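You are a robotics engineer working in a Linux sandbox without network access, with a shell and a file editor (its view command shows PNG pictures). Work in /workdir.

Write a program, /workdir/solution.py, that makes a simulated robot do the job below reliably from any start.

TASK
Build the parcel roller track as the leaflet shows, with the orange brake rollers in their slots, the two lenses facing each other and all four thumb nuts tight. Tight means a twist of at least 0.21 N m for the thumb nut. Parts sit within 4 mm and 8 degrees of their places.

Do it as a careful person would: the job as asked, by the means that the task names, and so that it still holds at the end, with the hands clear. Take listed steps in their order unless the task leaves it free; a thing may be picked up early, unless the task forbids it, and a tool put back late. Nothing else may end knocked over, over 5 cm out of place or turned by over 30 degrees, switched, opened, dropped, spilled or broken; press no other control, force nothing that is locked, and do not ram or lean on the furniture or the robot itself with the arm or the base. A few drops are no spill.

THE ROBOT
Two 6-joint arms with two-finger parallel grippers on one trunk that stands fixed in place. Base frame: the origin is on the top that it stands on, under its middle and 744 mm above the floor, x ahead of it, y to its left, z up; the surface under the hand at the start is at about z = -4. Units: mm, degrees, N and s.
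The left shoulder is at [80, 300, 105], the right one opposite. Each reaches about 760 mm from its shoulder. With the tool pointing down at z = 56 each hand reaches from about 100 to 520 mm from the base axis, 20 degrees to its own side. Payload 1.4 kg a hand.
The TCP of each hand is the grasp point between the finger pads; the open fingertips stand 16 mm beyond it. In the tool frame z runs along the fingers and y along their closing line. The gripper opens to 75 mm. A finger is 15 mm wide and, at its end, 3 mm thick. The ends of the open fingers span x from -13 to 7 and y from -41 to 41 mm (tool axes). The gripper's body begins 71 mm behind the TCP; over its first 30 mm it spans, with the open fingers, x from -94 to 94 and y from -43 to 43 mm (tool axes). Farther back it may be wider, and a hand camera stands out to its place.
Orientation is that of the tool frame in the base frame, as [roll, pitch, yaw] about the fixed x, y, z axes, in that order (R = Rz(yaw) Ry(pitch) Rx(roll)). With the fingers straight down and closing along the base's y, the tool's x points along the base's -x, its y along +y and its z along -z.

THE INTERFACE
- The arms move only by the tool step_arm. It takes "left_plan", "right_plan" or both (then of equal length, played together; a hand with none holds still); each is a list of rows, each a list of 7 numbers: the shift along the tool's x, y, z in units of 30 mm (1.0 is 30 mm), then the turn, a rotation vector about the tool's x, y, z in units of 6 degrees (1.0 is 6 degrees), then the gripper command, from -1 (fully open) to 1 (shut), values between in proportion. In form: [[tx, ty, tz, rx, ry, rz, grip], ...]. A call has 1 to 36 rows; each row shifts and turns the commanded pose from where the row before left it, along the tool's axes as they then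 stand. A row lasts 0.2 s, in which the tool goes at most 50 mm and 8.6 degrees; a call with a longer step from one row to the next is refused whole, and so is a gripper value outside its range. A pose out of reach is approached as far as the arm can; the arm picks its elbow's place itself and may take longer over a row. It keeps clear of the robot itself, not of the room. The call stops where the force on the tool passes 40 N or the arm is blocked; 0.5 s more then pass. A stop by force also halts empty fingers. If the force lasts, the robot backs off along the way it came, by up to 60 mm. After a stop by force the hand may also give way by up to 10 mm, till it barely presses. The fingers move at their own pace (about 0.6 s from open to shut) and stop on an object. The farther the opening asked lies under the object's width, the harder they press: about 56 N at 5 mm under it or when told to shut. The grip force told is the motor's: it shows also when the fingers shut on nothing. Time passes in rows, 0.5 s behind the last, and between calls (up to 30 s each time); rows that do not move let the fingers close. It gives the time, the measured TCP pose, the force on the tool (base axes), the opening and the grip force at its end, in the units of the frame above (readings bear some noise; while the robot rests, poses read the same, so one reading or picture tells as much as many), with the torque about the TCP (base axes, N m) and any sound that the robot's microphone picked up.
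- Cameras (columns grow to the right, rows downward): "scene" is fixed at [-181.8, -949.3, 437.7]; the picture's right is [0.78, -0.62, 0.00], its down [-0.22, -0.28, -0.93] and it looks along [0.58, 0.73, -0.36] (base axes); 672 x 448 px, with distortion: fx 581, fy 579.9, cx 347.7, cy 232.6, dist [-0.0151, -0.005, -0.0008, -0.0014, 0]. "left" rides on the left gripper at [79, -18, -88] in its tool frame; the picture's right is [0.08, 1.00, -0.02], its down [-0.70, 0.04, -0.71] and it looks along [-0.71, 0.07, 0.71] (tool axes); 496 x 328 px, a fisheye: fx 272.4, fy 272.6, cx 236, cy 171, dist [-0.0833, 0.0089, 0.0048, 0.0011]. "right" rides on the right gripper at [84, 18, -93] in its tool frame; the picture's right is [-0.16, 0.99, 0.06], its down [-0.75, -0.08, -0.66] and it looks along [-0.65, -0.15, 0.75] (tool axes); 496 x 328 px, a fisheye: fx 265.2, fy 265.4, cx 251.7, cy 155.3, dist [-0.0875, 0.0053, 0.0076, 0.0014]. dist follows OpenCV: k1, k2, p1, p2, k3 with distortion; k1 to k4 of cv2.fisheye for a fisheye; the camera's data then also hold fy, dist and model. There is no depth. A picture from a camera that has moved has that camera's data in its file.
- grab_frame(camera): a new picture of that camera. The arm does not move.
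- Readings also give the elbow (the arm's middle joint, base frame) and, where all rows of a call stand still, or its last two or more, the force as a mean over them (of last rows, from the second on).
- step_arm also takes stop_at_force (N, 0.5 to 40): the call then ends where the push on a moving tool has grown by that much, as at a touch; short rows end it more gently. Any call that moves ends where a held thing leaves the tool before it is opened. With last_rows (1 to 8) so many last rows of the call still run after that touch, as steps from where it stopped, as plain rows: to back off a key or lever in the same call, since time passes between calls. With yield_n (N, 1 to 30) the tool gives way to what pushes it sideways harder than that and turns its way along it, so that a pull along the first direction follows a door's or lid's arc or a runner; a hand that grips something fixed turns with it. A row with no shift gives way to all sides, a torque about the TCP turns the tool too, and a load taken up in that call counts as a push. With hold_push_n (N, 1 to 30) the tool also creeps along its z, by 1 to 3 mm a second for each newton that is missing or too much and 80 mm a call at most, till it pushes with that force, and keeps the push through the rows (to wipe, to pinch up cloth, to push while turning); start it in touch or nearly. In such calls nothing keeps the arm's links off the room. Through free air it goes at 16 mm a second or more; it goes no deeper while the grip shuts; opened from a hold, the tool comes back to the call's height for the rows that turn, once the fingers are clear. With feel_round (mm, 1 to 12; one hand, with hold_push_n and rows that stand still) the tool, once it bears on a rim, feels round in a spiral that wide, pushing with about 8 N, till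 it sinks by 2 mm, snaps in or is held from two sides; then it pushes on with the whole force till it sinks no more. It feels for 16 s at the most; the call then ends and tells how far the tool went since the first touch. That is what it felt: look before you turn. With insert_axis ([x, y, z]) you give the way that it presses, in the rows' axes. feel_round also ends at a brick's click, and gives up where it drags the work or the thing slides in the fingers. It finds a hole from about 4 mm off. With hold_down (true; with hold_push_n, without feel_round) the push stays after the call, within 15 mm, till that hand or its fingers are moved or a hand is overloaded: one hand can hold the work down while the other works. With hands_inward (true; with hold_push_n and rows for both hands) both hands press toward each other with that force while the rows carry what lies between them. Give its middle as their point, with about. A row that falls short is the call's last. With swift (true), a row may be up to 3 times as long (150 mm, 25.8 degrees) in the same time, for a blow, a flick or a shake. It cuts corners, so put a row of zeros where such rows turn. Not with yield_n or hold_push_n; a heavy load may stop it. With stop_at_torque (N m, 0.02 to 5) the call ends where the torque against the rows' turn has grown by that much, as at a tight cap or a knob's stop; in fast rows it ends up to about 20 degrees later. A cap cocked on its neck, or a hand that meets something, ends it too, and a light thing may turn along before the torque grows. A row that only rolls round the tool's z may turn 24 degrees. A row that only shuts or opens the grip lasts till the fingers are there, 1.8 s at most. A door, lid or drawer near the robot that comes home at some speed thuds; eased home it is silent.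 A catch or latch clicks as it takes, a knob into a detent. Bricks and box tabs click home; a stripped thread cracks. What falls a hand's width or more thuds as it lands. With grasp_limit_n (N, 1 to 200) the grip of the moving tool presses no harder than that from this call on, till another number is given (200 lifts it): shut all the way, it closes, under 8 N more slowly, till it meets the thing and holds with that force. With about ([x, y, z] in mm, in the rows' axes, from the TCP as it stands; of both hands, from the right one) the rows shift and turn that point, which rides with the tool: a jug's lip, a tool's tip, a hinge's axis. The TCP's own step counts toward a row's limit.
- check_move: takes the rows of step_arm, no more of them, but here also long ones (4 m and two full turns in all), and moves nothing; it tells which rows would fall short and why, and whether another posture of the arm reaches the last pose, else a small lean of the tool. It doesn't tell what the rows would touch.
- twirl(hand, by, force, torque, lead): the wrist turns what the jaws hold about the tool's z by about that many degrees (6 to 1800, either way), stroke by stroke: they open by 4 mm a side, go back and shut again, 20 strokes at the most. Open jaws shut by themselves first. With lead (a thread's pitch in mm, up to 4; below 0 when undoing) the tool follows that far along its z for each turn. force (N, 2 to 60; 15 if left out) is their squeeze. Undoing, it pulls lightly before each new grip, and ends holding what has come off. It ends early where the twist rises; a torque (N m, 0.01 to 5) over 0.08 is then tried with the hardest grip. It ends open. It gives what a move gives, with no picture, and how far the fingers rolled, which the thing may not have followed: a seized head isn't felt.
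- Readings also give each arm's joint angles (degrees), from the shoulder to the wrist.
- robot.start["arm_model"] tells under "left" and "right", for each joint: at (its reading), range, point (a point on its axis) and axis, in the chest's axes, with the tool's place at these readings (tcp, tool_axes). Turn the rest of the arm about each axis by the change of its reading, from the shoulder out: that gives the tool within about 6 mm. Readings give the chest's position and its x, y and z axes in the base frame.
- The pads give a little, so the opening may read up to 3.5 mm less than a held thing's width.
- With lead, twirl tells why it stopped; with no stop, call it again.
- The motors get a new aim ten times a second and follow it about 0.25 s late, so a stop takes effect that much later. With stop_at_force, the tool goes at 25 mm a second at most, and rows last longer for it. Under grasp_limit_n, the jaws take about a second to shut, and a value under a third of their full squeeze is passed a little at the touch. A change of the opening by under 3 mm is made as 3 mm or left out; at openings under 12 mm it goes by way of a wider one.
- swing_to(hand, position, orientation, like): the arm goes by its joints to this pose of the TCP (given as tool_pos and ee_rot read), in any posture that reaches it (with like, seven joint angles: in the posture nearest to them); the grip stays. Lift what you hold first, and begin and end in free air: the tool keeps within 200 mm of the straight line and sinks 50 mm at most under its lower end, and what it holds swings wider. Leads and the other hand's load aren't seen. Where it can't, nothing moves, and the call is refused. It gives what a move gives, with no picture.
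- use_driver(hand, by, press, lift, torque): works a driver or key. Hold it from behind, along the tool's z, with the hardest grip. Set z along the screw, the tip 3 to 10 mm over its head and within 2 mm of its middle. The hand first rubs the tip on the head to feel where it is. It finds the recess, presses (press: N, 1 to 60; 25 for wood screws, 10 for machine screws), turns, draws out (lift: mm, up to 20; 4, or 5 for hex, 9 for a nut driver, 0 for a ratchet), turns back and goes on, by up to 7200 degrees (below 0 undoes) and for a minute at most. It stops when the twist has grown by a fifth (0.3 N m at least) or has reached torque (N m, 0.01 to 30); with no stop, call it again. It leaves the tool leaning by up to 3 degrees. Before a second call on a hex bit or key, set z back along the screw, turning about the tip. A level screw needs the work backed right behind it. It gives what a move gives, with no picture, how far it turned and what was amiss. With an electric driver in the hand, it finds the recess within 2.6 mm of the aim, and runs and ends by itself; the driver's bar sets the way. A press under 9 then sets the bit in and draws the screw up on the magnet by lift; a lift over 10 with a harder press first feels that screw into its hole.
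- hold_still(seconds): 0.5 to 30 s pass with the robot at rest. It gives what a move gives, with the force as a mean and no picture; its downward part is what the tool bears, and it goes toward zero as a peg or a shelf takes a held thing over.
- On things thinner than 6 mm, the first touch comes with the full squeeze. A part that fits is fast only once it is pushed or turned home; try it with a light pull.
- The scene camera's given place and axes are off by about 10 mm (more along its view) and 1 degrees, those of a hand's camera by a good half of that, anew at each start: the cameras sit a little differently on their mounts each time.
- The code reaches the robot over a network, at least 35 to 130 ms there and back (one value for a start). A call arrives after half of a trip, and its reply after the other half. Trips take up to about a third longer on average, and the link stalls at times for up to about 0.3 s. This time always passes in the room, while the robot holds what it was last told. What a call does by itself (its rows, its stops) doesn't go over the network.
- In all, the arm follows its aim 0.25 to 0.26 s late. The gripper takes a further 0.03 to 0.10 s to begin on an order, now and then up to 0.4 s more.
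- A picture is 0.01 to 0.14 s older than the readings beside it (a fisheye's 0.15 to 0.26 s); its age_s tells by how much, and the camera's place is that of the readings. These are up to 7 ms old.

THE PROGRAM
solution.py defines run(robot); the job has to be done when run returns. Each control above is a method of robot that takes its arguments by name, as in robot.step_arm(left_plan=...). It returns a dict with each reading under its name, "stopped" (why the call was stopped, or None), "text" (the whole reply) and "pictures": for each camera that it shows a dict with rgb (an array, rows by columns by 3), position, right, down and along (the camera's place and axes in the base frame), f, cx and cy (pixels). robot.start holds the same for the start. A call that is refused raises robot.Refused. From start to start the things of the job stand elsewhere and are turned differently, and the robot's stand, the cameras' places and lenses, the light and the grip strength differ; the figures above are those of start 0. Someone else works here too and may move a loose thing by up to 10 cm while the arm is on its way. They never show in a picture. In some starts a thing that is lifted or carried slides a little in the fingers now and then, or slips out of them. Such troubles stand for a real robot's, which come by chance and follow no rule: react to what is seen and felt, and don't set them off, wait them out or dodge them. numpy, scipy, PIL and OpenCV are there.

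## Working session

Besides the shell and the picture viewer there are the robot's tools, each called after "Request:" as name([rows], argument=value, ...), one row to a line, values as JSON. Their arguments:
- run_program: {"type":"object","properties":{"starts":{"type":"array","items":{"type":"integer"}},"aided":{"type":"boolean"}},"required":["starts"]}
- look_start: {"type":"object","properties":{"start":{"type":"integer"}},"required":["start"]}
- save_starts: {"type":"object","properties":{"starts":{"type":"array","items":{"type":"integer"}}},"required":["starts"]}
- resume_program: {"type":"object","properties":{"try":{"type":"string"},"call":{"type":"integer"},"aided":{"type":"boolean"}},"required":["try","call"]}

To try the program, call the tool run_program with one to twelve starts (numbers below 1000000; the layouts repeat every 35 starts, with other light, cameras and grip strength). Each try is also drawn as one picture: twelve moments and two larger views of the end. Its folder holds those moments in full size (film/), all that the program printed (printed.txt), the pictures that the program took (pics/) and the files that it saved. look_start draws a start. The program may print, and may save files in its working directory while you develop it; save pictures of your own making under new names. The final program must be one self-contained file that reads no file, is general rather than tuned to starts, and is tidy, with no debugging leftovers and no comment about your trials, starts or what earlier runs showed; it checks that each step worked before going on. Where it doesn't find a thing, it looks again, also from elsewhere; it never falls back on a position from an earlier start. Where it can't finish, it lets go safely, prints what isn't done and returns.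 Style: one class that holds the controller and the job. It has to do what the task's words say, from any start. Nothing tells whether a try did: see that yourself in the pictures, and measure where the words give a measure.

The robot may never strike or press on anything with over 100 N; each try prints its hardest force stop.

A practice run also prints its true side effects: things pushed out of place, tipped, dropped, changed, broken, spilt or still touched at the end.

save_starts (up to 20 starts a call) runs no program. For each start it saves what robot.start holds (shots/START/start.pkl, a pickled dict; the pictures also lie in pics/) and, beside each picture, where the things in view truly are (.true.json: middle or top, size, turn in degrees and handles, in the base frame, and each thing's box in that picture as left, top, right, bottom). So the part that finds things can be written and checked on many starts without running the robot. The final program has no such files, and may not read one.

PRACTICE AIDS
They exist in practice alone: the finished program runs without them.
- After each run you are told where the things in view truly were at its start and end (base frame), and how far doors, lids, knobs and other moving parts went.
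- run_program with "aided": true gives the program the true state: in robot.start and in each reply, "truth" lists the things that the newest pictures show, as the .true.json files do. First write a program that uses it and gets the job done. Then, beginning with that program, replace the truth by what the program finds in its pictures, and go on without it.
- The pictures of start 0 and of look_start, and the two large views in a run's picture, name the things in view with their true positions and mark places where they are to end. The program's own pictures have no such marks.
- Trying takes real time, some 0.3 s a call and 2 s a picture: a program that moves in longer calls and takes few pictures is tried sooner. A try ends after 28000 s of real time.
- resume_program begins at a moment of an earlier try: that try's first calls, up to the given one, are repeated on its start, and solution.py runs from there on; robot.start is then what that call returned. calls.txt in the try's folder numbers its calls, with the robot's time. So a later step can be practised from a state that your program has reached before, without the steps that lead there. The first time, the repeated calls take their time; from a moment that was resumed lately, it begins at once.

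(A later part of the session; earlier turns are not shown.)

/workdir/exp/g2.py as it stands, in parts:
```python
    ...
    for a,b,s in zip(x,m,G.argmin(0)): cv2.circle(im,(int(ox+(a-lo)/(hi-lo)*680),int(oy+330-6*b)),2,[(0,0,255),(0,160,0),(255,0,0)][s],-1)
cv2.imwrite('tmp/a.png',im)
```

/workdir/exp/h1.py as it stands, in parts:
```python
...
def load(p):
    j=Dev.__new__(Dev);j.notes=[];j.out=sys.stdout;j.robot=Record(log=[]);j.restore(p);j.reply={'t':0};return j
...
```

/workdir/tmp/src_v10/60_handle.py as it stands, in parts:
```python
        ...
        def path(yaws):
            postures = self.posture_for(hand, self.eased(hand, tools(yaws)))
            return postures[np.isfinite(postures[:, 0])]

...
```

View /workdir/runs/051_start700/film.png

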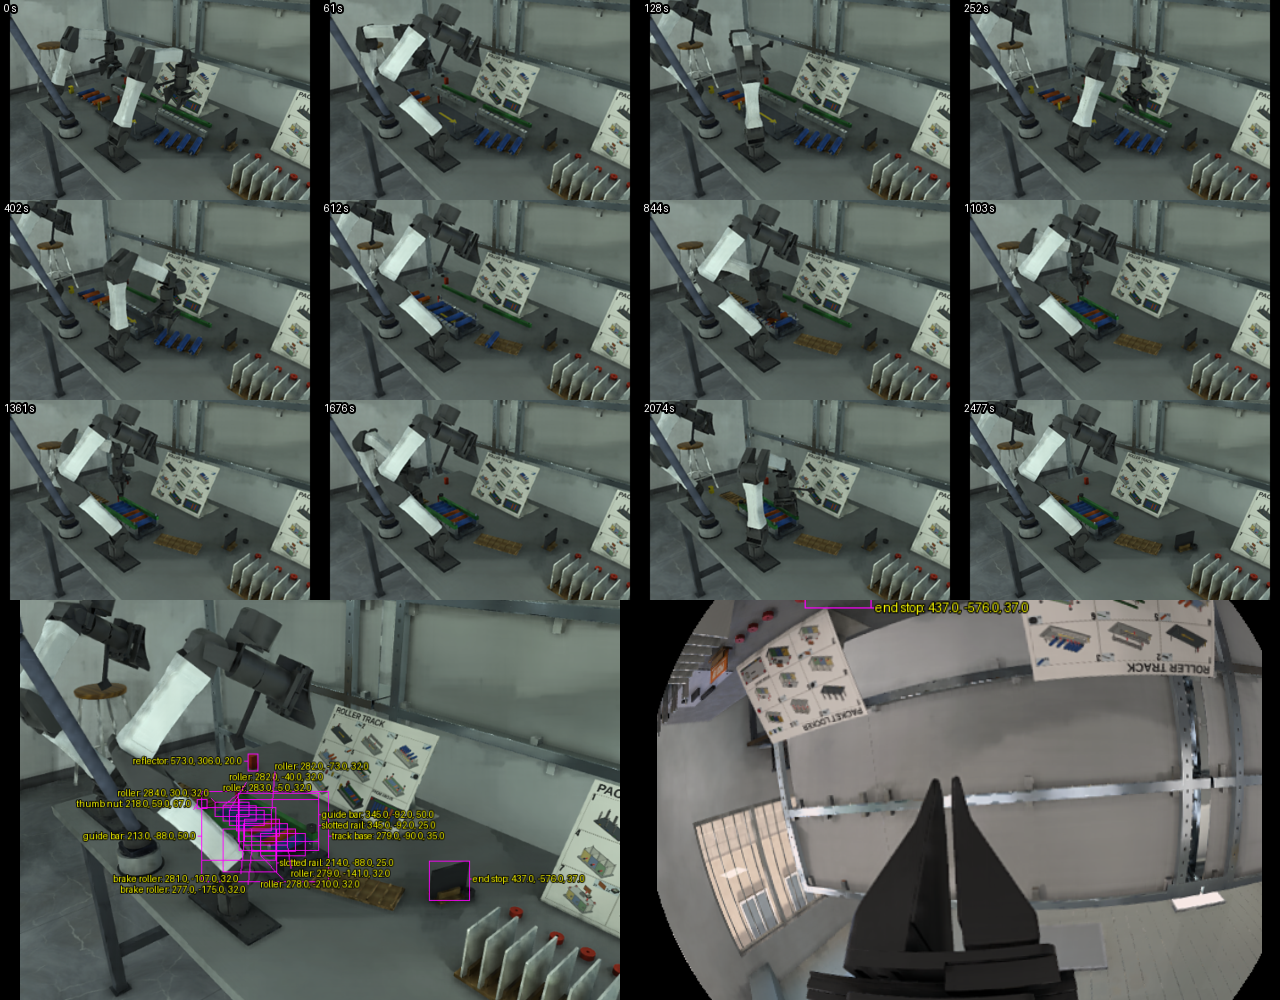

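Request:
save_starts(starts=[700,715,724])

```text
shots/700: start.pkl, pics/000_scene.true.json, pics/000_right.true.json, pics/000_left.true.json
shots/715: start.pkl, pics/000_scene.true.json, pics/000_right.true.json, pics/000_left.true.json
shots/724: start.pkl, pics/000_scene.true.json, pics/000_right.true.json, pics/000_left.true.json
```

```bash
cd /workdir; sed -n 258,286p src/40_survey.py; wc -l runs/051_start700/calls.txt; tail -5 runs/051_start700/calls.txt | cut -c1-300; ls runs/051_start700/pics | tail -60 | grep png | tr '\n' ' '; cat runs/051_start700/pics/$(ls runs/051_start700/pics | grep json | tail -1)
```

```text
    @staticmethod
    def nearer(point):
        return HANDS if point[1] > 0 else HANDS[::-1]

    def calibrate(self):
        """Looks at the base plate from near by, with the wrists bent many ways."""
        self.cov *= 4
        for hand, side in SIDE.items():
            for x, distance, elevation, azimuth in CLOSE_VIEWS:
                self.view([hand], apply(self.where(self.base), [x * side, 0, 20]), distance, elevation, [azimuth * side])
                self.say("calibrate", hand, self.base.share, self.mean[:2] * (100, 1), np.sqrt(np.diag(self.cov)[:2]) * (100, 1))  # DEV
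            self.rest(hand)

    def survey(self):
        """Finds the parts and what stands round them, and reads the leaflet."""
        shots = self.sweep()
        self.find_base(shots)
        brake_slots = self.read_leaflet(shots, sheet := self.find_leaflets(shots))
        for kind, sign in SIGNS.items():
            if kind != "base" and sign.count:
                self.find(shots, [kind], BENCH, sign.count)
        self.find_racks(shots, sheet)
        self.calibrate()
        self.find_racks(shots, self.find_leaflets(shots))
        self.extent = np.array([self.where(part)[:2, 3] for part in self.parts] + [arm.foot[:2] for arm in self.arm.values()])
        self.steps = self.seats(brake_slots)

    def follow_base(self, hand):
1196 runs/051_start700/calls.txt
1192 2463.5 s step_arm
1193 2464.3 s swing_to
1194 2464.4 s grab_frame
1195 2475.9 s step_arm
1196 2476.8 s swing_to
832_left.png 841_left.png 850_left.png 859_left.png 868_left.png 878_left.png 888_left.png 898_left.png 904_right.png 906_right.png 913_right.png 917_right.png 919_right.png 925_right.png 928_right.png 930_right.png 939_right.png 942_right.png 944_right.png 955_right.png 958_right.png 960_right.png 962_right.png 967_right.png 970_right.png 973_right.png 976_right.png 979_right.png 989_right.png 999_right.png {"position": [381.3, -297.2, 187.4], "right": [-0.7823, -0.6229, -0.0055], "down": [-0.5207, 0.6491, 0.5545], "along": [-0.3418, 0.4367, -0.8322], "f": 250.2, "cx": 257.8, "cy": 165.1, "fy": 250.4, "dist": [-0.0304, -0.0082, 0.0009, 0.0022], "model": "fisheye", "age_s": 0.229}
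```

```bash
cd /workdir; python3 - <<'E'
import json,glob
for s in (700,):
    seen=set()
    for f in glob.glob(f'shots/{s}/pics/*.true.json'):
        d=json.load(open(f))
        for t in (d if isinstance(d,list) else d.get('things',d)):
            k=str({a:b for a,b in t.items() if a!='box'})
            if k not in seen and ('nut' in k or 'stop' in k or 'base' in k):
                seen.add(k); print(k[:200])
E
ls runs/051_start700/pics | grep png | sort -n | tail -75 | tr '\n' ' '; cat exp/ov.py | head -40; cat src/00_head.py | sed -n 1,140p
```

```text
{'name': 'track base', 'centre': [279.0, -90.0, 35.0], 'size': [379.0, 170.0, 77.0], 'yaw': -91.0, 'tilt': 0, 'foot_top_z': [-4.0, 73.0]}
{'name': 'end stop', 'centre': [465.0, -588.0, 37.0], 'size': [8.0, 95.0, 71.0], 'yaw': 94.0, 'tilt': 0, 'foot_top_z': [2.0, 73.0]}
913_right.png 917_right.png 919_right.png 925_right.png 928_right.png 930_right.png 939_right.png 942_right.png 944_right.png 955_right.png 958_right.png 960_right.png 962_right.png 967_right.png 970_right.png 973_right.png 976_right.png 979_right.png 989_right.png 999_right.png 1010_right.png 1020_right.png 1029_right.png 1038_right.png 1048_right.png 1057_right.png 1066_right.png 1075_right.png 1084_right.png 1103_right.png 1108_right.png 1110_right.png 1117_right.png 1120_right.png 1122_right.png 1130_right.png 1135_right.png 1138_right.png 1141_right.png 1144_right.png 1146_right.png 1153_right.png 1159_right.png 1162_right.png 1165_right.png 1168_right.png 1170_right.png 1176_right.png 1181_right.png 1184_right.png 1187_right.png 1190_right.png 1193_right.png 1196_right.png 1199_right.png 1202_right.png 1205_right.png 1208_right.png 1211_right.png 1214_right.png 1217_right.png 1220_right.png 1223_right.png 1226_right.png 1229_right.png 1232_right.png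 1236_right.png 1239_right.png 1242_right.png 1245_right.png 1248_right.png 1251_right.png 1254_right.png 1257_right.png 1260_right.png # overlay viewer: ov.py run cols zoom call call ... (calls: nearest picture at or before; a-b ranges); env RAW=1 no overlay
exec(open('exp/off.py').read())
import os
class Run:
    def __init__(s,run):
        s.dir='runs/'+run;s.r=pickle.load(open(s.dir+'/rec.pkl','rb'));s.snaps=[n for n in s.r['notes'] if n['what']=='snap']
        cps=sorted(glob.glob(s.dir+'/cp_*.pkl'));st=int(run.split('start')[1].split('_')[0])
        s.j=j=Dev.__new__(Dev);j.notes=[];j.out=sys.stdout;j.robot=Record(log=[]);j.restore(cps[0]);j.reply={}
        for a in j.arm.values(): a.bias=getattr(a,"bias",slice(-6,None))
        s.pics=sorted((p for p in glob.glob(s.dir+'/pics/*.png') if not os.path.basename(p).startswith('000')),key=lambda p:int(os.path.basename(p).split('_')[0]))
        j.meshes={k:mesh(v) for k,v in kit_solids().items()};j.report=lambda *a:None
    def at(s,call,after=True):
        k=max(i for i,n in enumerate(s.snaps) if n['call']<=call);n=s.snaps[k];j=s.j
        j.parts=[]
        for kind,par_,local,delta in n['parts']:
            j.parts.append(Record(kind=kind,parent=j.parts[0] if par_=='base' else par_,local=local,delta=delta,mesh=j.meshes[kind],share=None,sides=np.zeros(4)))
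        j.base=j.parts[0] if j.parts else None;m=n.get('after',n['mean']) if after else n['mean']
        m=np.append(m,np.zeros(6));j.mean=m.copy();j.cov=n['cov'].astype(float) if 'cov' in n else np.eye(len(m))*1e-4
        for (h,a),x,w in zip(j.arm.items(),n['stance'],n['widths']): a.joints,a.sag,a.play=x;a.width=w;a.fingers.mesh=finger_mesh(round(w))
        path=s.pics[k-len(s.snaps)];assert n['hand'] in path
        s.note=n;return j.develop(n['hand'],load_pic(path))
if __name__=='__main__' and 'ov.py' in sys.argv[0]:
    R=Run(sys.argv[1]);cols,z=int(sys.argv[2]),float(sys.argv[3]);ims=[]
    calls=[]
    for a in sys.argv[4:]:
        calls+=[n['call'] for n in R.snaps if int(a.split('-')[0])<=n['call']<=int(a.split('-')[1])] if '-' in a else [int(a)]
    for c in calls:
        sh=R.at(c)
        if os.environ.get('RAW'): R.j.parts=[];R.j.furniture=[]
        R.j.furniture=[];im=draw(R.j,sh,z)[::-1,::-1].copy();cv2.putText(im,f"{R.note['call']} {sh.hand}",(4,16),0,.55,(0,255,255),1);ims.append(im)
    sheet(ims,cols)
"""Builds the parcel roller track with two soft arms and their hand cameras.

The program keeps one Kalman filter over the arms' calibration, the kit's size and every part's pose. Each picture
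updates it by fitting the outlines of the parts' models to the edges seen. All moves are aimed in that estimate.
Lengths are in mm and angles in degrees.
"""
from contextlib import contextmanager, suppress
from functools import cache
from itertools import islice, product
from operator import attrgetter

import cv2
import numpy as np
from scipy.optimize import linear_sum_assignment
from scipy.spatial import ConvexHull
from scipy.spatial.transform import Rotation


class Record:
    """Named values."""

    def __init__(self, **values):
        vars(self).update(values)


HANDS = ("left", "right")
OTHER = {"left": "right", "right": "left"}
SIDE = {"left": 1, "right": -1}

# The arm: each joint's offset from the one before and its axis, then the TCP's offset from the last joint.
LINKS = np.array([[0, 0, 0], [20, 0, 105], [0, 0, 264], [-60, 0, 245], [0, 0, 74], [0, 0, 0]], float)
AXES = np.eye(3)[[2, 1, 1, 1, 0, 2]]
TCP = np.array([44, 0, 166.3])
LIMITS = np.array([[-144, -80, 26, -85, -75, -115], [144, 112, 168, 85.5, 75, 115]])
WEIGHTS = [(1, 13.7, (0, 0, 130)), (2, 9.8, (-50, 0, 120)), (3, 4.9, (0, 0, 55)), (5, 9.8, (10, 0, 55))]
SAG = np.array([0, 0.045, 0.02, 0.42, 0.6, 0.85])  # degrees that a link droops under each N m
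PLAY = np.array([0.22, 0.06, 0.04, 0.05, 0.10, 0.10])  # how far a link trails its motor
GIVE = np.degrees(1 / np.array([80, 80, 80, 10, 10, 10]))  # degrees that a motor yields to each N m
FRICTION = np.array([0.44, 0.36, 0.36, 0.76, 0.66, 0.82])  # how far an unloaded motor trails its command
DRAG = np.array([0, 0.12, 0.125, 0.4, 0.6, 0.6])  # how much farther under each N m
JERK = np.array([0.08, 0.18, 0.22, 0.16, 0.10, 0.14])  # by how much a joint that moves misses its aim
SLACK = np.array([0.10, 0.08, 0.08, 0.15, 0.15, 0.20])  # what the calibration leaves unexplained
REST = {hand: np.array([15.0 * SIDE[hand], -33, 76, 78, 0, 0]) for hand in HANDS}
# The left arm's postures for looking over the bench, with the camera on one side of the fingers and then on the other.
SWEEP = np.array([[swing, 0, 85, 77, 36 * way, -96 * way]
                  for way, swings in ((1, (-45, -20, 10, 35, 60)), (-1, (80, 50, 20, -10, -40, -65, -90))) for swing in swings])
# Where on the base plate the left hand looks to calibrate itself, from how far, how steeply and toward which bearing.
CLOSE_VIEWS = ((0, 330, 55, -45), (-150, 200, 60, -60), (-260, 200, 80, 30), (-200, 170, 35, -20), (-100, 200, 85, 0))
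FULL_OPENING = 75.0
PADS = np.array([0, 0, 10.0])  # the middle of what the fingertips touch, in the tool's frame
TILTS = np.r_[-55.5:-42:1.5, -42:42:6, 42:56:1.5]  # of the fingers against a part's upright
# A finger's cross sections: z, its thickness at the front, the x and thickness of its ridge, the x of its back edge.
FINGER = ((16, 2.5, 0, 2.7, -4.5), (0, 7, -5, 7.3, -16), (-20, 13.5, -15, 18, -40), (-40, 21, -27, 35, -71),
          (-56, 26, -35, 44, -90), (-80, 26, -35, 44, -90))
# Boxes round the arm, by the frame that they ride on: -1 is the foot, 0 to 5 the joints, 6 the tool.
HULL = {-1: [((-45, 55), (-42, 42), (0, 140)), ((-38, 38), (-102, 102), (0, 8))],
        1: [((-36, 36), (-42, 42), (-35, 300))],
        2: [((-92, -28), (-36, 36), (-10, 280))],
        3: [((-85, 30), (-32, 32), (0, 108))],
        6: [((-75, -13), (-31, 31), (-170, -100)), ((-94, 6), (-48, 48), (-100, -66))]}
# The zones round its foot that the robot keeps a hand out of, each as the corners of a core and the distance from it.
GUARD = (((0, -72, 0), (0, 72, 35), 47), ((0, 0, 0), (0, 0, 103), 67))

# The kit at size 1, in the base plate's frame: x along the arrow, z up from the bench. Its loose parts lie within
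# the spread of the plate's middle.
KIT = Record(plate=12.0, stud_x=156.0, stud_y=69.0, stud_r=4.0, stud_top=81.0, thread=66.0, post_x=-185.0, post_y=69.0,
             post_w=5.0, post_top=62.0, pocket_x=186.0, pocket_top=32.0, pocket_in_x=5.8, pocket_in_y=51.8,
             pocket_out_x=8.8, pocket_out_y=54.6, tail=-80.2, neck=39.6, tip=80.8, shaft=7.3, barb=21.7,
             pitch=36.0, slot=4.15, slot_floor=21.0, chamfer=2.4, axis=38.0, hole=4.4, barrel=57.3, axle=3.2, lens_z=36.5,
             lens_r=8.3, spread=590.0)
# The tips of the studs and of the posts.
TIPS = np.array([(x, side * y, z) for side in (-1, 1) for x, y, z in (
    (KIT.stud_x, KIT.stud_y, KIT.stud_top), (-KIT.stud_x, KIT.stud_y, KIT.stud_top), (KIT.post_x, KIT.post_y, KIT.post_top))])
# How each part is held and put in: its width and the height of the grip on it, how far the fingertips reach beyond that,
# the grip's turns about z and shifts along x, the turns about z and about x that leave the part the same, how far it sinks
# onto its seat, and its weight in N.
FITS = {kind: Record(width=width, height=height, depth=depth, sides=sides, shifts=shifts, yaws=yaws, spins=spins, entry=entry,
                     weight=weight)
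        for kinds, width, height, depth, sides, shifts, yaws, spins, entry, weight in (
            (["rail"], 18, 17, 12, [0], (0, -36, 36, -72, 72), (0, 180), [0], 69, 2.7),
            (["bar"], 18, 13, 6, [0], range(-90, 91, 30), (0, 180), [0], 35, 1.3),
            (["fallen rail"], 34, 11, 7, (0, 180), (72, -108), [0], [0], 0, 2.7),
            (["fallen bar"], 20, 11, 7, (0, 180), (80, -110), [0], [0], 0, 1.3),
            (["roller", "brake"], 28, 0, 6, [0], (0, -15, 15), (0, 180), (0, -10, 10, -20, 20), 22, 0.6),
            (["nut"], 27.5, 11, 7, [0], [0], range(0, 360, 15), [0], 14, 0.1),
            (["sensor", "reflector"], 24, 36, 9, range(0, 360, 45), [0], [0], [0], 22, 0.3),
            (["stop"], 8, 60, 11, [0], (0, -20, 20), (0, 180), [0], 20, 0.7)) for kind in kinds}
# How each part shows from above: how many there are, the pictures' layer and the contrast that counts as faint in it, the
# heights at which it shows, how high its origin lies, half its length, and the turn after which it looks the same.
SIGNS = {kind: Record(count=count, layer=layer, faint=faint, levels=levels, lift=lift, reach=reach, period=period)
         for kind, count, layer, faint, levels, lift, reach, period in (
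             ("base", 1, "yellow", 0.15, [12.05], 0, 82, 360),
             ("rail", 2, "bright", 0.08, [33], 0, 170, 180),
             ("bar", 2, "green", 0.12, [14], 0, 170, 180),
             ("fallen rail", 0, "bright", 0.08, [17], 0, 170, 180),
             ("fallen bar", 0, "green", 0.12, [14], 0, 170, 180),
             ("roller", 6, "blue", 0.15, [25], 20.3, 60, 180),
             ("brake", 2, "orange", 0.25, [25], 20.3, 60, 180),
             ("sensor", 1, "yellow", 0.2, [8, 44], 0, 17, 90),
             ("reflector", 1, "red", 0.2, [8, 46], 0, 17, 90),
             ("stop", 1, "dark", 0.08, [32, 52, 72], 5.7, 50, 180),
             ("nut", 4, "dark", 0.1, [13], 0, 14, 1))}
# A nut: how high over its seat the thread takes, its pitch, how far the fingers open round it, their squeeze in N while it
# runs down, and the twists in N m that the wrist reads, friction included, when it is snug and when it is tight.
NUT = Record(start=7.0, pitch=1.25, spare=16.0, squeeze=24, snug=0.25, tight=0.5)
RACKS = {"roller": (44, 24, 9), "brake": (44, 24, 9), "stop": (33, 24, 27)}  # half length, half width and height
FALLEN = {"rail": "fallen rail", "bar": "fallen bar"}  # a beam on its side counts as a kind of its own
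BEAMS, ROLLERS = (*FALLEN, *FALLEN.values()), ("roller", "brake")
BLOCKS, UPRIGHTS = ("sensor", "reflector"), ("sensor", "reflector", "stop")
MEETING = np.array([[190, -130, 140], [420, 130, 300]])  # the space in which one hand passes a part to the other
# The leaflet at width 1: its height, its lean, and the middle and the scale of its view from above.
LEAFLET = Record(height=0.722, lean=30.0, plan=(0, -0.315, 0.116), scale=0.000728)
CREASE = 0.75  # the cosine under which two faces meet in an edge that shows
CELL = 2.5  # of the maps of the bench
MIDDLE, BENCH = ((60, 540), (-400, 440)), ((-150, 850), (-900, 850))
HUES = {"red": (0, 15), "orange": (23, 17), "yellow": (50, 20), "green": (125, 55), "blue": (218, 30)}  # middle and spread
SHADES = {"hole": 0.1, "dark": 0.65, "plate": 0.7, "bench": 1.0, "rail": 1.5, "steel": 1.6, "shank": 0.8, "white": 2.0,
          "red": 0.7, "orange": 0.9, "yellow": 1.3, "green": 0.6, "blue": 0.8, "wood": 0.6, "arm": 0.4}
CLEAREST_FIRST = ["base", "roller", "bar", "brake", "sensor", "reflector", "rail", *FALLEN.values(), "stop", "nut"]
TONES = list(HUES) + [tone for tone in SHADES if tone not in HUES]


def rot(vector):
    return cv2.Rodrigues(np.radians(np.asarray(vector, float)))[0]


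def rotvec(matrix):
    return Rotation.from_matrix(matrix).as_rotvec(degrees=True)


def pose(place=(0, 0, 0), turn=None):
    result = np.eye(4)
    result[:3, 3] = place
    if turn is not None:
        result[:3, :3] = turn
    return result


def nudge(delta):
    return pose(delta[:3], rot(delta[3:6]))
```

```bash
cd /workdir; cat > exp/raw.py <<'E'
# raw.py RUN cols zoom n|a-b ... : sheet of stored pictures (turned 180 deg) -> tmp/a.png
import sys,glob,os,cv2,json,numpy as np
run,cols,z=sys.argv[1],int(sys.argv[2]),float(sys.argv[3])
pics=sorted(glob.glob(f'runs/{run}/pics/*.png'),key=lambda p:int(os.path.basename(p).split('_')[0]))
num=lambda p:int(os.path.basename(p).split('_')[0])
sel=[]
for a in sys.argv[4:]:
    if '-' in a: lo,hi=map(int,a.split('-')); sel+=[p for p in pics if lo<=num(p)<=hi]
    else: sel.append(max((p for p in pics if num(p)<=int(a)),key=num))
ims=[]
for p in sel:
    im=cv2.imread(p)[::-1,::-1].copy()
    if os.environ.get('CROP'):
        x0,y0,x1,y1=map(int,os.environ['CROP'].split(','));im=im[y0:y1,x0:x1]
    im=(255*(im/255.)**float(os.environ.get('G',0.8))).astype(np.uint8)
    im=cv2.resize(im,None,fx=z,fy=z,interpolation=cv2.INTER_CUBIC if z>1 else cv2.INTER_AREA)
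    d=json.load(open(p[:-4]+'.json'))
    cv2.putText(im,os.path.basename(p)[:-4]+' '+str([round(v) for v in d['position']]),(4,14),0,.42,(0,255,255),1);ims.append(im)
while len(ims)%cols: ims.append(0*ims[0])
cv2.imwrite('tmp/a.png',np.vstack([np.hstack(ims[i:i+cols]) for i in range(0,len(ims),cols)]))
print(len(sel))
E
python3 exp/raw.py 051_start700 5 0.62 1103-1193
```

```text
24
```

View /workdir/tmp/a.png

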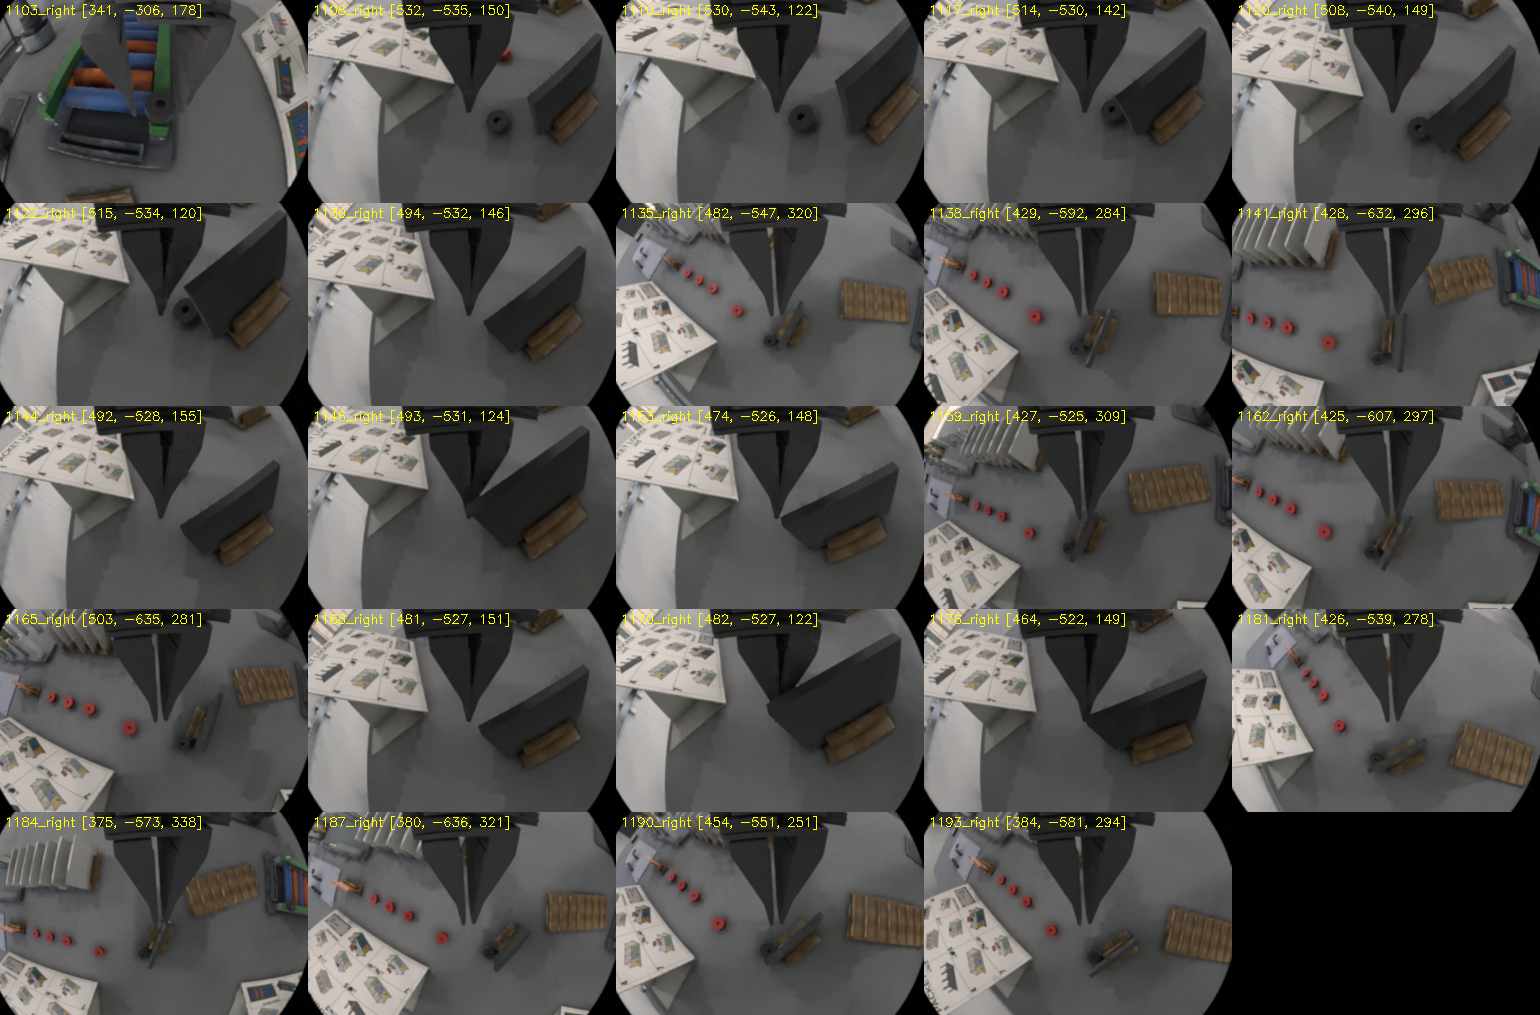

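```bash
cd /workdir; python3 - <<'E'
import glob,os,json
for run,lo,hi in (('051_start715',400,900),):
    pics=sorted(glob.glob(f'runs/{run}/pics/*.json'),key=lambda p:int(os.path.basename(p).split('_')[0]))
    out=[]
    for p in pics:
        n=int(os.path.basename(p).split('_')[0])
        if lo<=n<=hi and 'true' not in p:
            out.append(f"{os.path.basename(p)[:-5][:6]}{[round(v) for v in json.load(open(p))['position']]}".replace(' ',''))
    print(' '.join(out[:130]))
E
```

```text
401_ri[207,-156,201] 406_le[253,154,164] 409_le[253,152,125] 413_le[254,158,148] 416_le[192,-97,173] 418_le[197,-95,152] 420_le[190,-100,148] 429_le[195,-97,135] 433_le[190,-99,125] 435_le[191,-99,125] 438_le[194,-94,181] 443_ri[240,141,139] 445_ri[249,138,129] 456_ri[245,133,124] 459_ri[176,-171,160] 461_ri[172,-165,147] 465_ri[183,-165,145] 474_ri[174,-170,130] 477_ri[176,-170,130] 480_ri[178,-170,130] 483_ri[176,-170,128] 486_ri[176,-171,128] 488_ri[178,-164,141] 492_ri[179,-165,139] 501_ri[177,-168,132] 503_ri[178,-168,132] 506_ri[175,-165,141] 509_le[280,-36,185] 511_ri[180,-167,137] 512_le[280,-36,185] 521_ri[176,-168,132] 522_le[280,-36,185] 524_ri[177,-169,132] 525_le[280,-36,185] 527_ri[174,-164,144] 531_ri[180,-168,138] 532_le[280,-36,185] 542_ri[176,-170,131] 543_le[280,-36,185] 545_ri[176,-169,128] 546_le[280,-36,185] 549_ri[176,-171,127] 552_ri[175,-171,126] 555_ri[174,-171,125] 557_ri[174,-164,140] 561_ri[178,-168,137] 562_le[280,-36,185] 572_ri[175,-168,129] 573_le[280,-36,185] 575_ri[174,-166,127] 576_le[280,-36,185] 578_ri[174,-165,141] 581_le[303,-47,189] 585_ri[176,-164,138] 586_le[303,-47,189] 595_ri[174,-167,128] 596_le[303,-47,189] 598_ri[175,-169,128] 599_le[303,-47,189] 602_ri[173,-170,125] 605_ri[173,-170,125] 609_ri[172,-170,124] 611_ri[173,-163,139] 615_ri[175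,-166,136] 616_le[303,-47,189] 625_ri[172,-166,131] 626_le[303,-47,189] 628_ri[173,-167,130] 629_le[303,-47,189] 631_ri[172,-163,139] 635_ri[175,-167,136] 636_le[303,-47,189] 646_ri[173,-167,128] 647_le[303,-47,189] 649_ri[174,-167,128] 650_le[303,-47,189] 652_ri[172,-164,140] 655_le[267,-62,235] 659_ri[176,-166,135] 660_le[267,-62,235] 669_ri[173,-168,128] 670_le[267,-62,235] 672_ri[173,-166,128] 673_le[267,-62,235] 680_ri[98,38,129] 687_ri[103,39,142] 694_le[137,161,273] 697_le[118,82,342] 700_le[152,7,261] 705_ri[107,57,172] 707_ri[110,53,134] 716_ri[109,52,155] 719_ri[183,-241,181] 721_ri[181,-242,160] 724_ri[183,-242,157] 733_ri[181,-243,142] 736_ri[181,-243,129] 738_ri[181,-242,129] 740_ri[181,-242,128] 742_ri[183,-243,128] 745_ri[183,-243,183] 751_le[267,214,181] 752_le[267,214,181] 757_le[297,275,269] 760_le[243,227,282] 763_le[287,117,290] 768_le[158,-11,403] 771_le[281,62,404] 774_le[370,204,403] 777_le[383,345,403] 780_le[332,476,407] 784_le[-37,604,404] 788_le[132,612,406] 791_le[274,534,404] 794_le[367,393,406] 797_le[371,230,405] 800_le[311,104,406] 803_le[206,15,406] 809_ri[180,21,411] 812_ri[306,-62,410] 815_ri[387,-216,418] 818_ri[399,-367,408] 821_ri[337,-501,409] 825_ri[-37,-594,390] 828_ri[127,-606,389] 832_ri[263,-528,388] 835_ri[354,-395,389] 838_ri[365,-233,391] 841_ri[307,-112,387] 844_ri[205,-24,394]
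```

View /workdir/runs/051_start715/film.png

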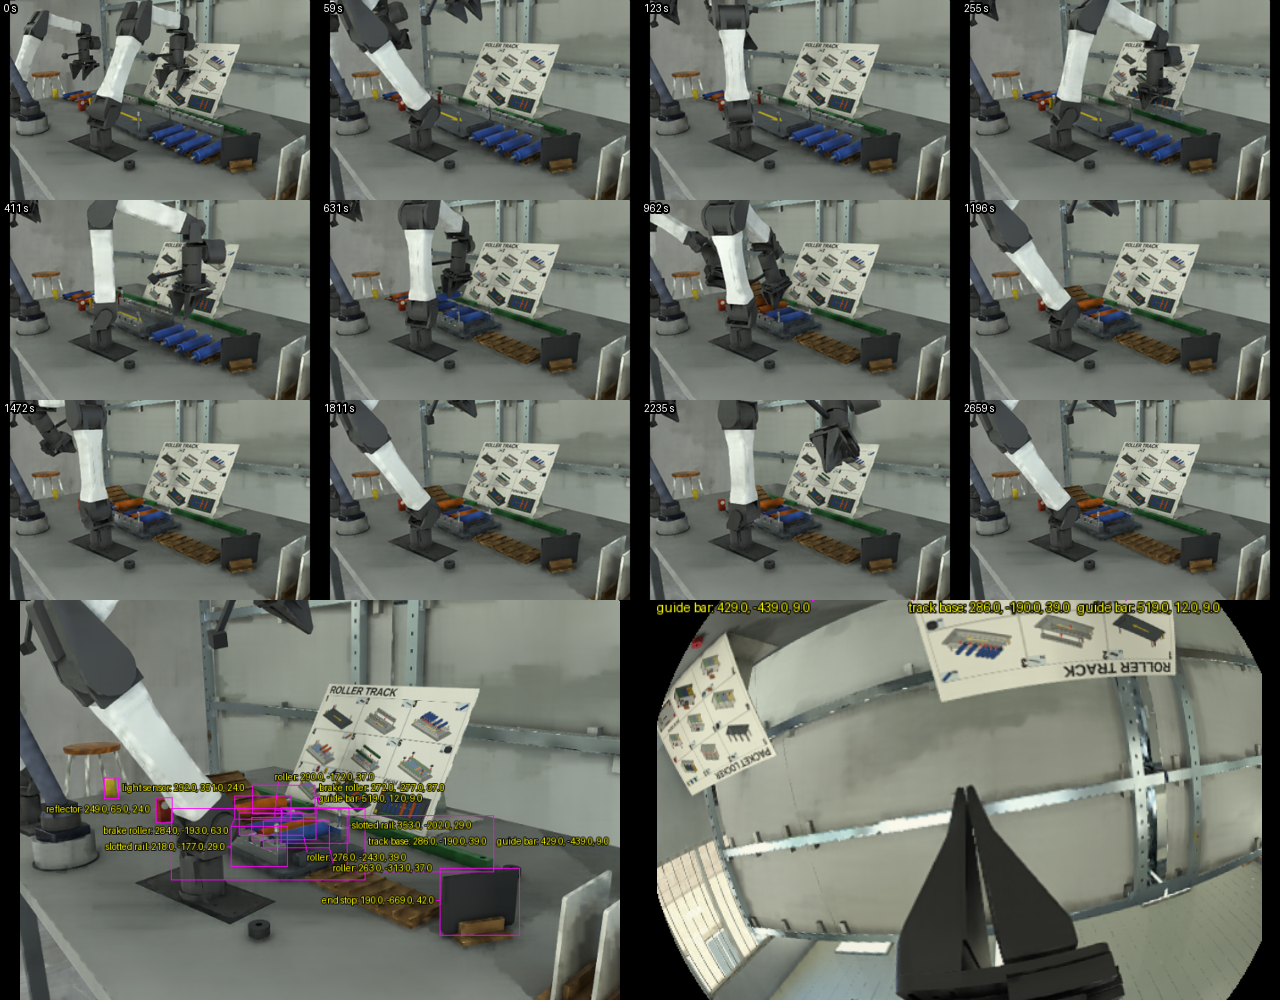

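```bash
cd /workdir; python3 exp/raw.py 051_start715 3 1.0 438 445 456 459 465 477 486 509 543 599 673 680
```

```text
12
```

View /workdir/tmp/a.png

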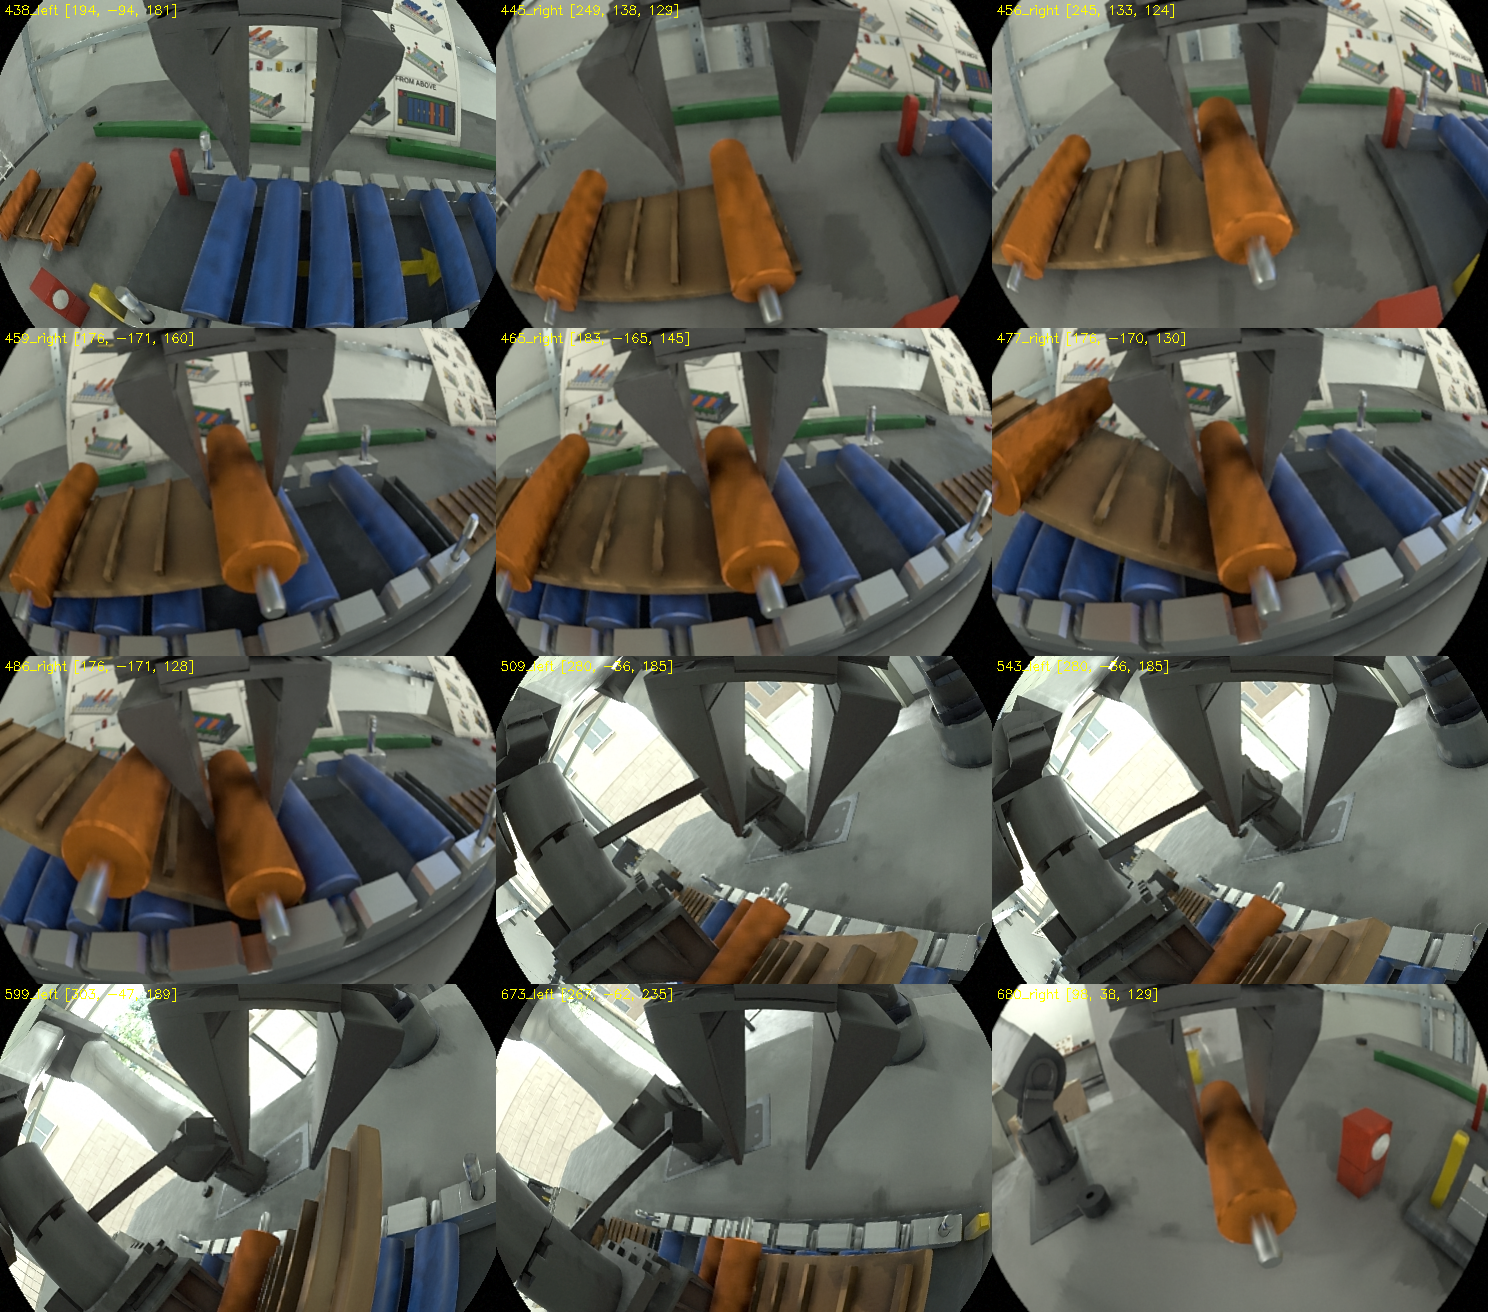

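```bash
cd /workdir; python3 - <<'E'
import glob,os,json
for run,lo,hi in (('051_start724',1180,1700),):
    pics=sorted(glob.glob(f'runs/{run}/pics/*.json'),key=lambda p:int(os.path.basename(p).split('_')[0]))
    out=[]
    for p in pics:
        n=int(os.path.basename(p).split('_')[0])
        if lo<=n<=hi and 'true' not in p:
            out.append(f"{os.path.basename(p)[:-5][:6]}{[round(v) for v in json.load(open(p))['position']]}".replace(' ',''))
    print(' '.join(out[:120]))
E
```

```text
1180_r[627,-508,180] 1187_r[632,-510,159] 1190_r[338,-287,255] 1192_r[341,-285,235] 1195_r[338,-284,231] 1201_r[340,-287,222] 1204_r[340,-286,222] 1207_r[339,-284,275] 1211_r[335,-365,238] 1220_r[335,-367,199] 1228_r[334,-368,198] 1237_r[335,-366,196] 1246_r[335,-366,195] 1254_r[335,-365,194] 1263_r[336,-365,195] 1271_r[335,-365,193] 1280_r[335,-366,193] 1289_r[336,-365,192] 1297_r[335,-365,191] 1304_r[332,-365,191] 1308_l[44,157,165] 1313_r[88,69,167] 1315_r[89,69,129] 1320_r[91,70,151] 1323_r[344,-47,190] 1325_r[342,-43,174] 1328_r[346,-45,171] 1337_r[345,-45,158] 1340_r[346,-46,140] 1343_r[346,-48,192] 1346_l[166,65,208] 1351_r[356,188,90] 1353_r[366,175,60] 1361_r[357,187,74] 1364_r[198,-34,126] 1366_r[194,-35,102] 1368_r[194,-35,98] 1373_r[196,-35,89] 1376_r[194,-32,83] 1379_r[194,-33,73] 1382_r[194,-32,73] 1384_r[192,-33,99] 1386_r[192,-33,96] 1391_r[194,-33,85] 1394_r[194,-31,80] 1397_r[193,-30,75] 1400_r[194,-30,72] 1402_r[191,-31,97] 1405_l[141,210,225] 1409_r[196,-34,78] 1410_l[141,210,225] 1413_r[196,-32,70] 1414_l[141,210,225] 1417_r[194,-29,67] 1420_r[193,-29,64] 1423_r[193,-30,60] 1425_r[198,-32,85] 1428_r[196,-32,81] 1429_l[141,210,225] 1433_r[194,-29,65] 1434_l[141,210,225] 1436_r[195,-29,65] 1437_l[141,210,225] 1439_r[198,-30,78] 1443_r[197,-32,73] 1444_l[141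,210,225] 1453_r[195,-28,66] 1454_l[141,210,225] 1456_r[195,-28,66] 1457_l[141,210,225] 1459_r[198,-30,78] 1462_l[66,130,164] 1464_r[196,-30,73] 1465_l[66,130,164] 1469_r[195,-30,66] 1470_l[66,130,164] 1472_r[194,-29,65] 1473_l[66,130,164] 1475_r[198,-31,78] 1477_r[196,-31,73] 1478_l[66,130,164] 1482_r[195,-29,66] 1483_l[66,130,164] 1485_r[195,-29,66] 1486_l[66,130,164] 1488_r[198,-32,78] 1492_r[197,-31,73] 1493_l[66,130,164] 1502_r[195,-27,64] 1503_l[66,130,164] 1505_r[195,-27,65] 1506_l[66,130,164] 1508_r[198,-34,76] 1511_l[56,113,179] 1515_r[196,-30,71] 1516_l[56,113,179] 1525_r[195,-28,64] 1526_l[56,113,179] 1528_r[194,-29,64] 1529_l[56,113,179] 1537_l[156,-8,390] 1540_l[281,63,390] 1543_l[366,206,389] 1546_l[380,345,392] 1549_l[329,473,394] 1553_l[-29,607,405] 1556_l[140,612,400] 1560_l[285,529,401] 1563_l[367,387,402] 1566_l[372,220,402] 1569_l[306,101,406] 1572_l[199,13,401] 1578_r[184,26,402] 1581_r[307,-60,408] 1584_r[398,-217,403] 1587_r[398,-366,410] 1590_r[342,-507,401] 1594_r[-44,-585,391] 1597_r[118,-602,381] 1600_r[258,-532,387]
```

```bash
cd /workdir; python3 exp/raw.py 051_start724 3 1.0 1351 1353 1361 1364 1373 1376 1382 1400 1405 1423 1436 1465
```

```text
12
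```

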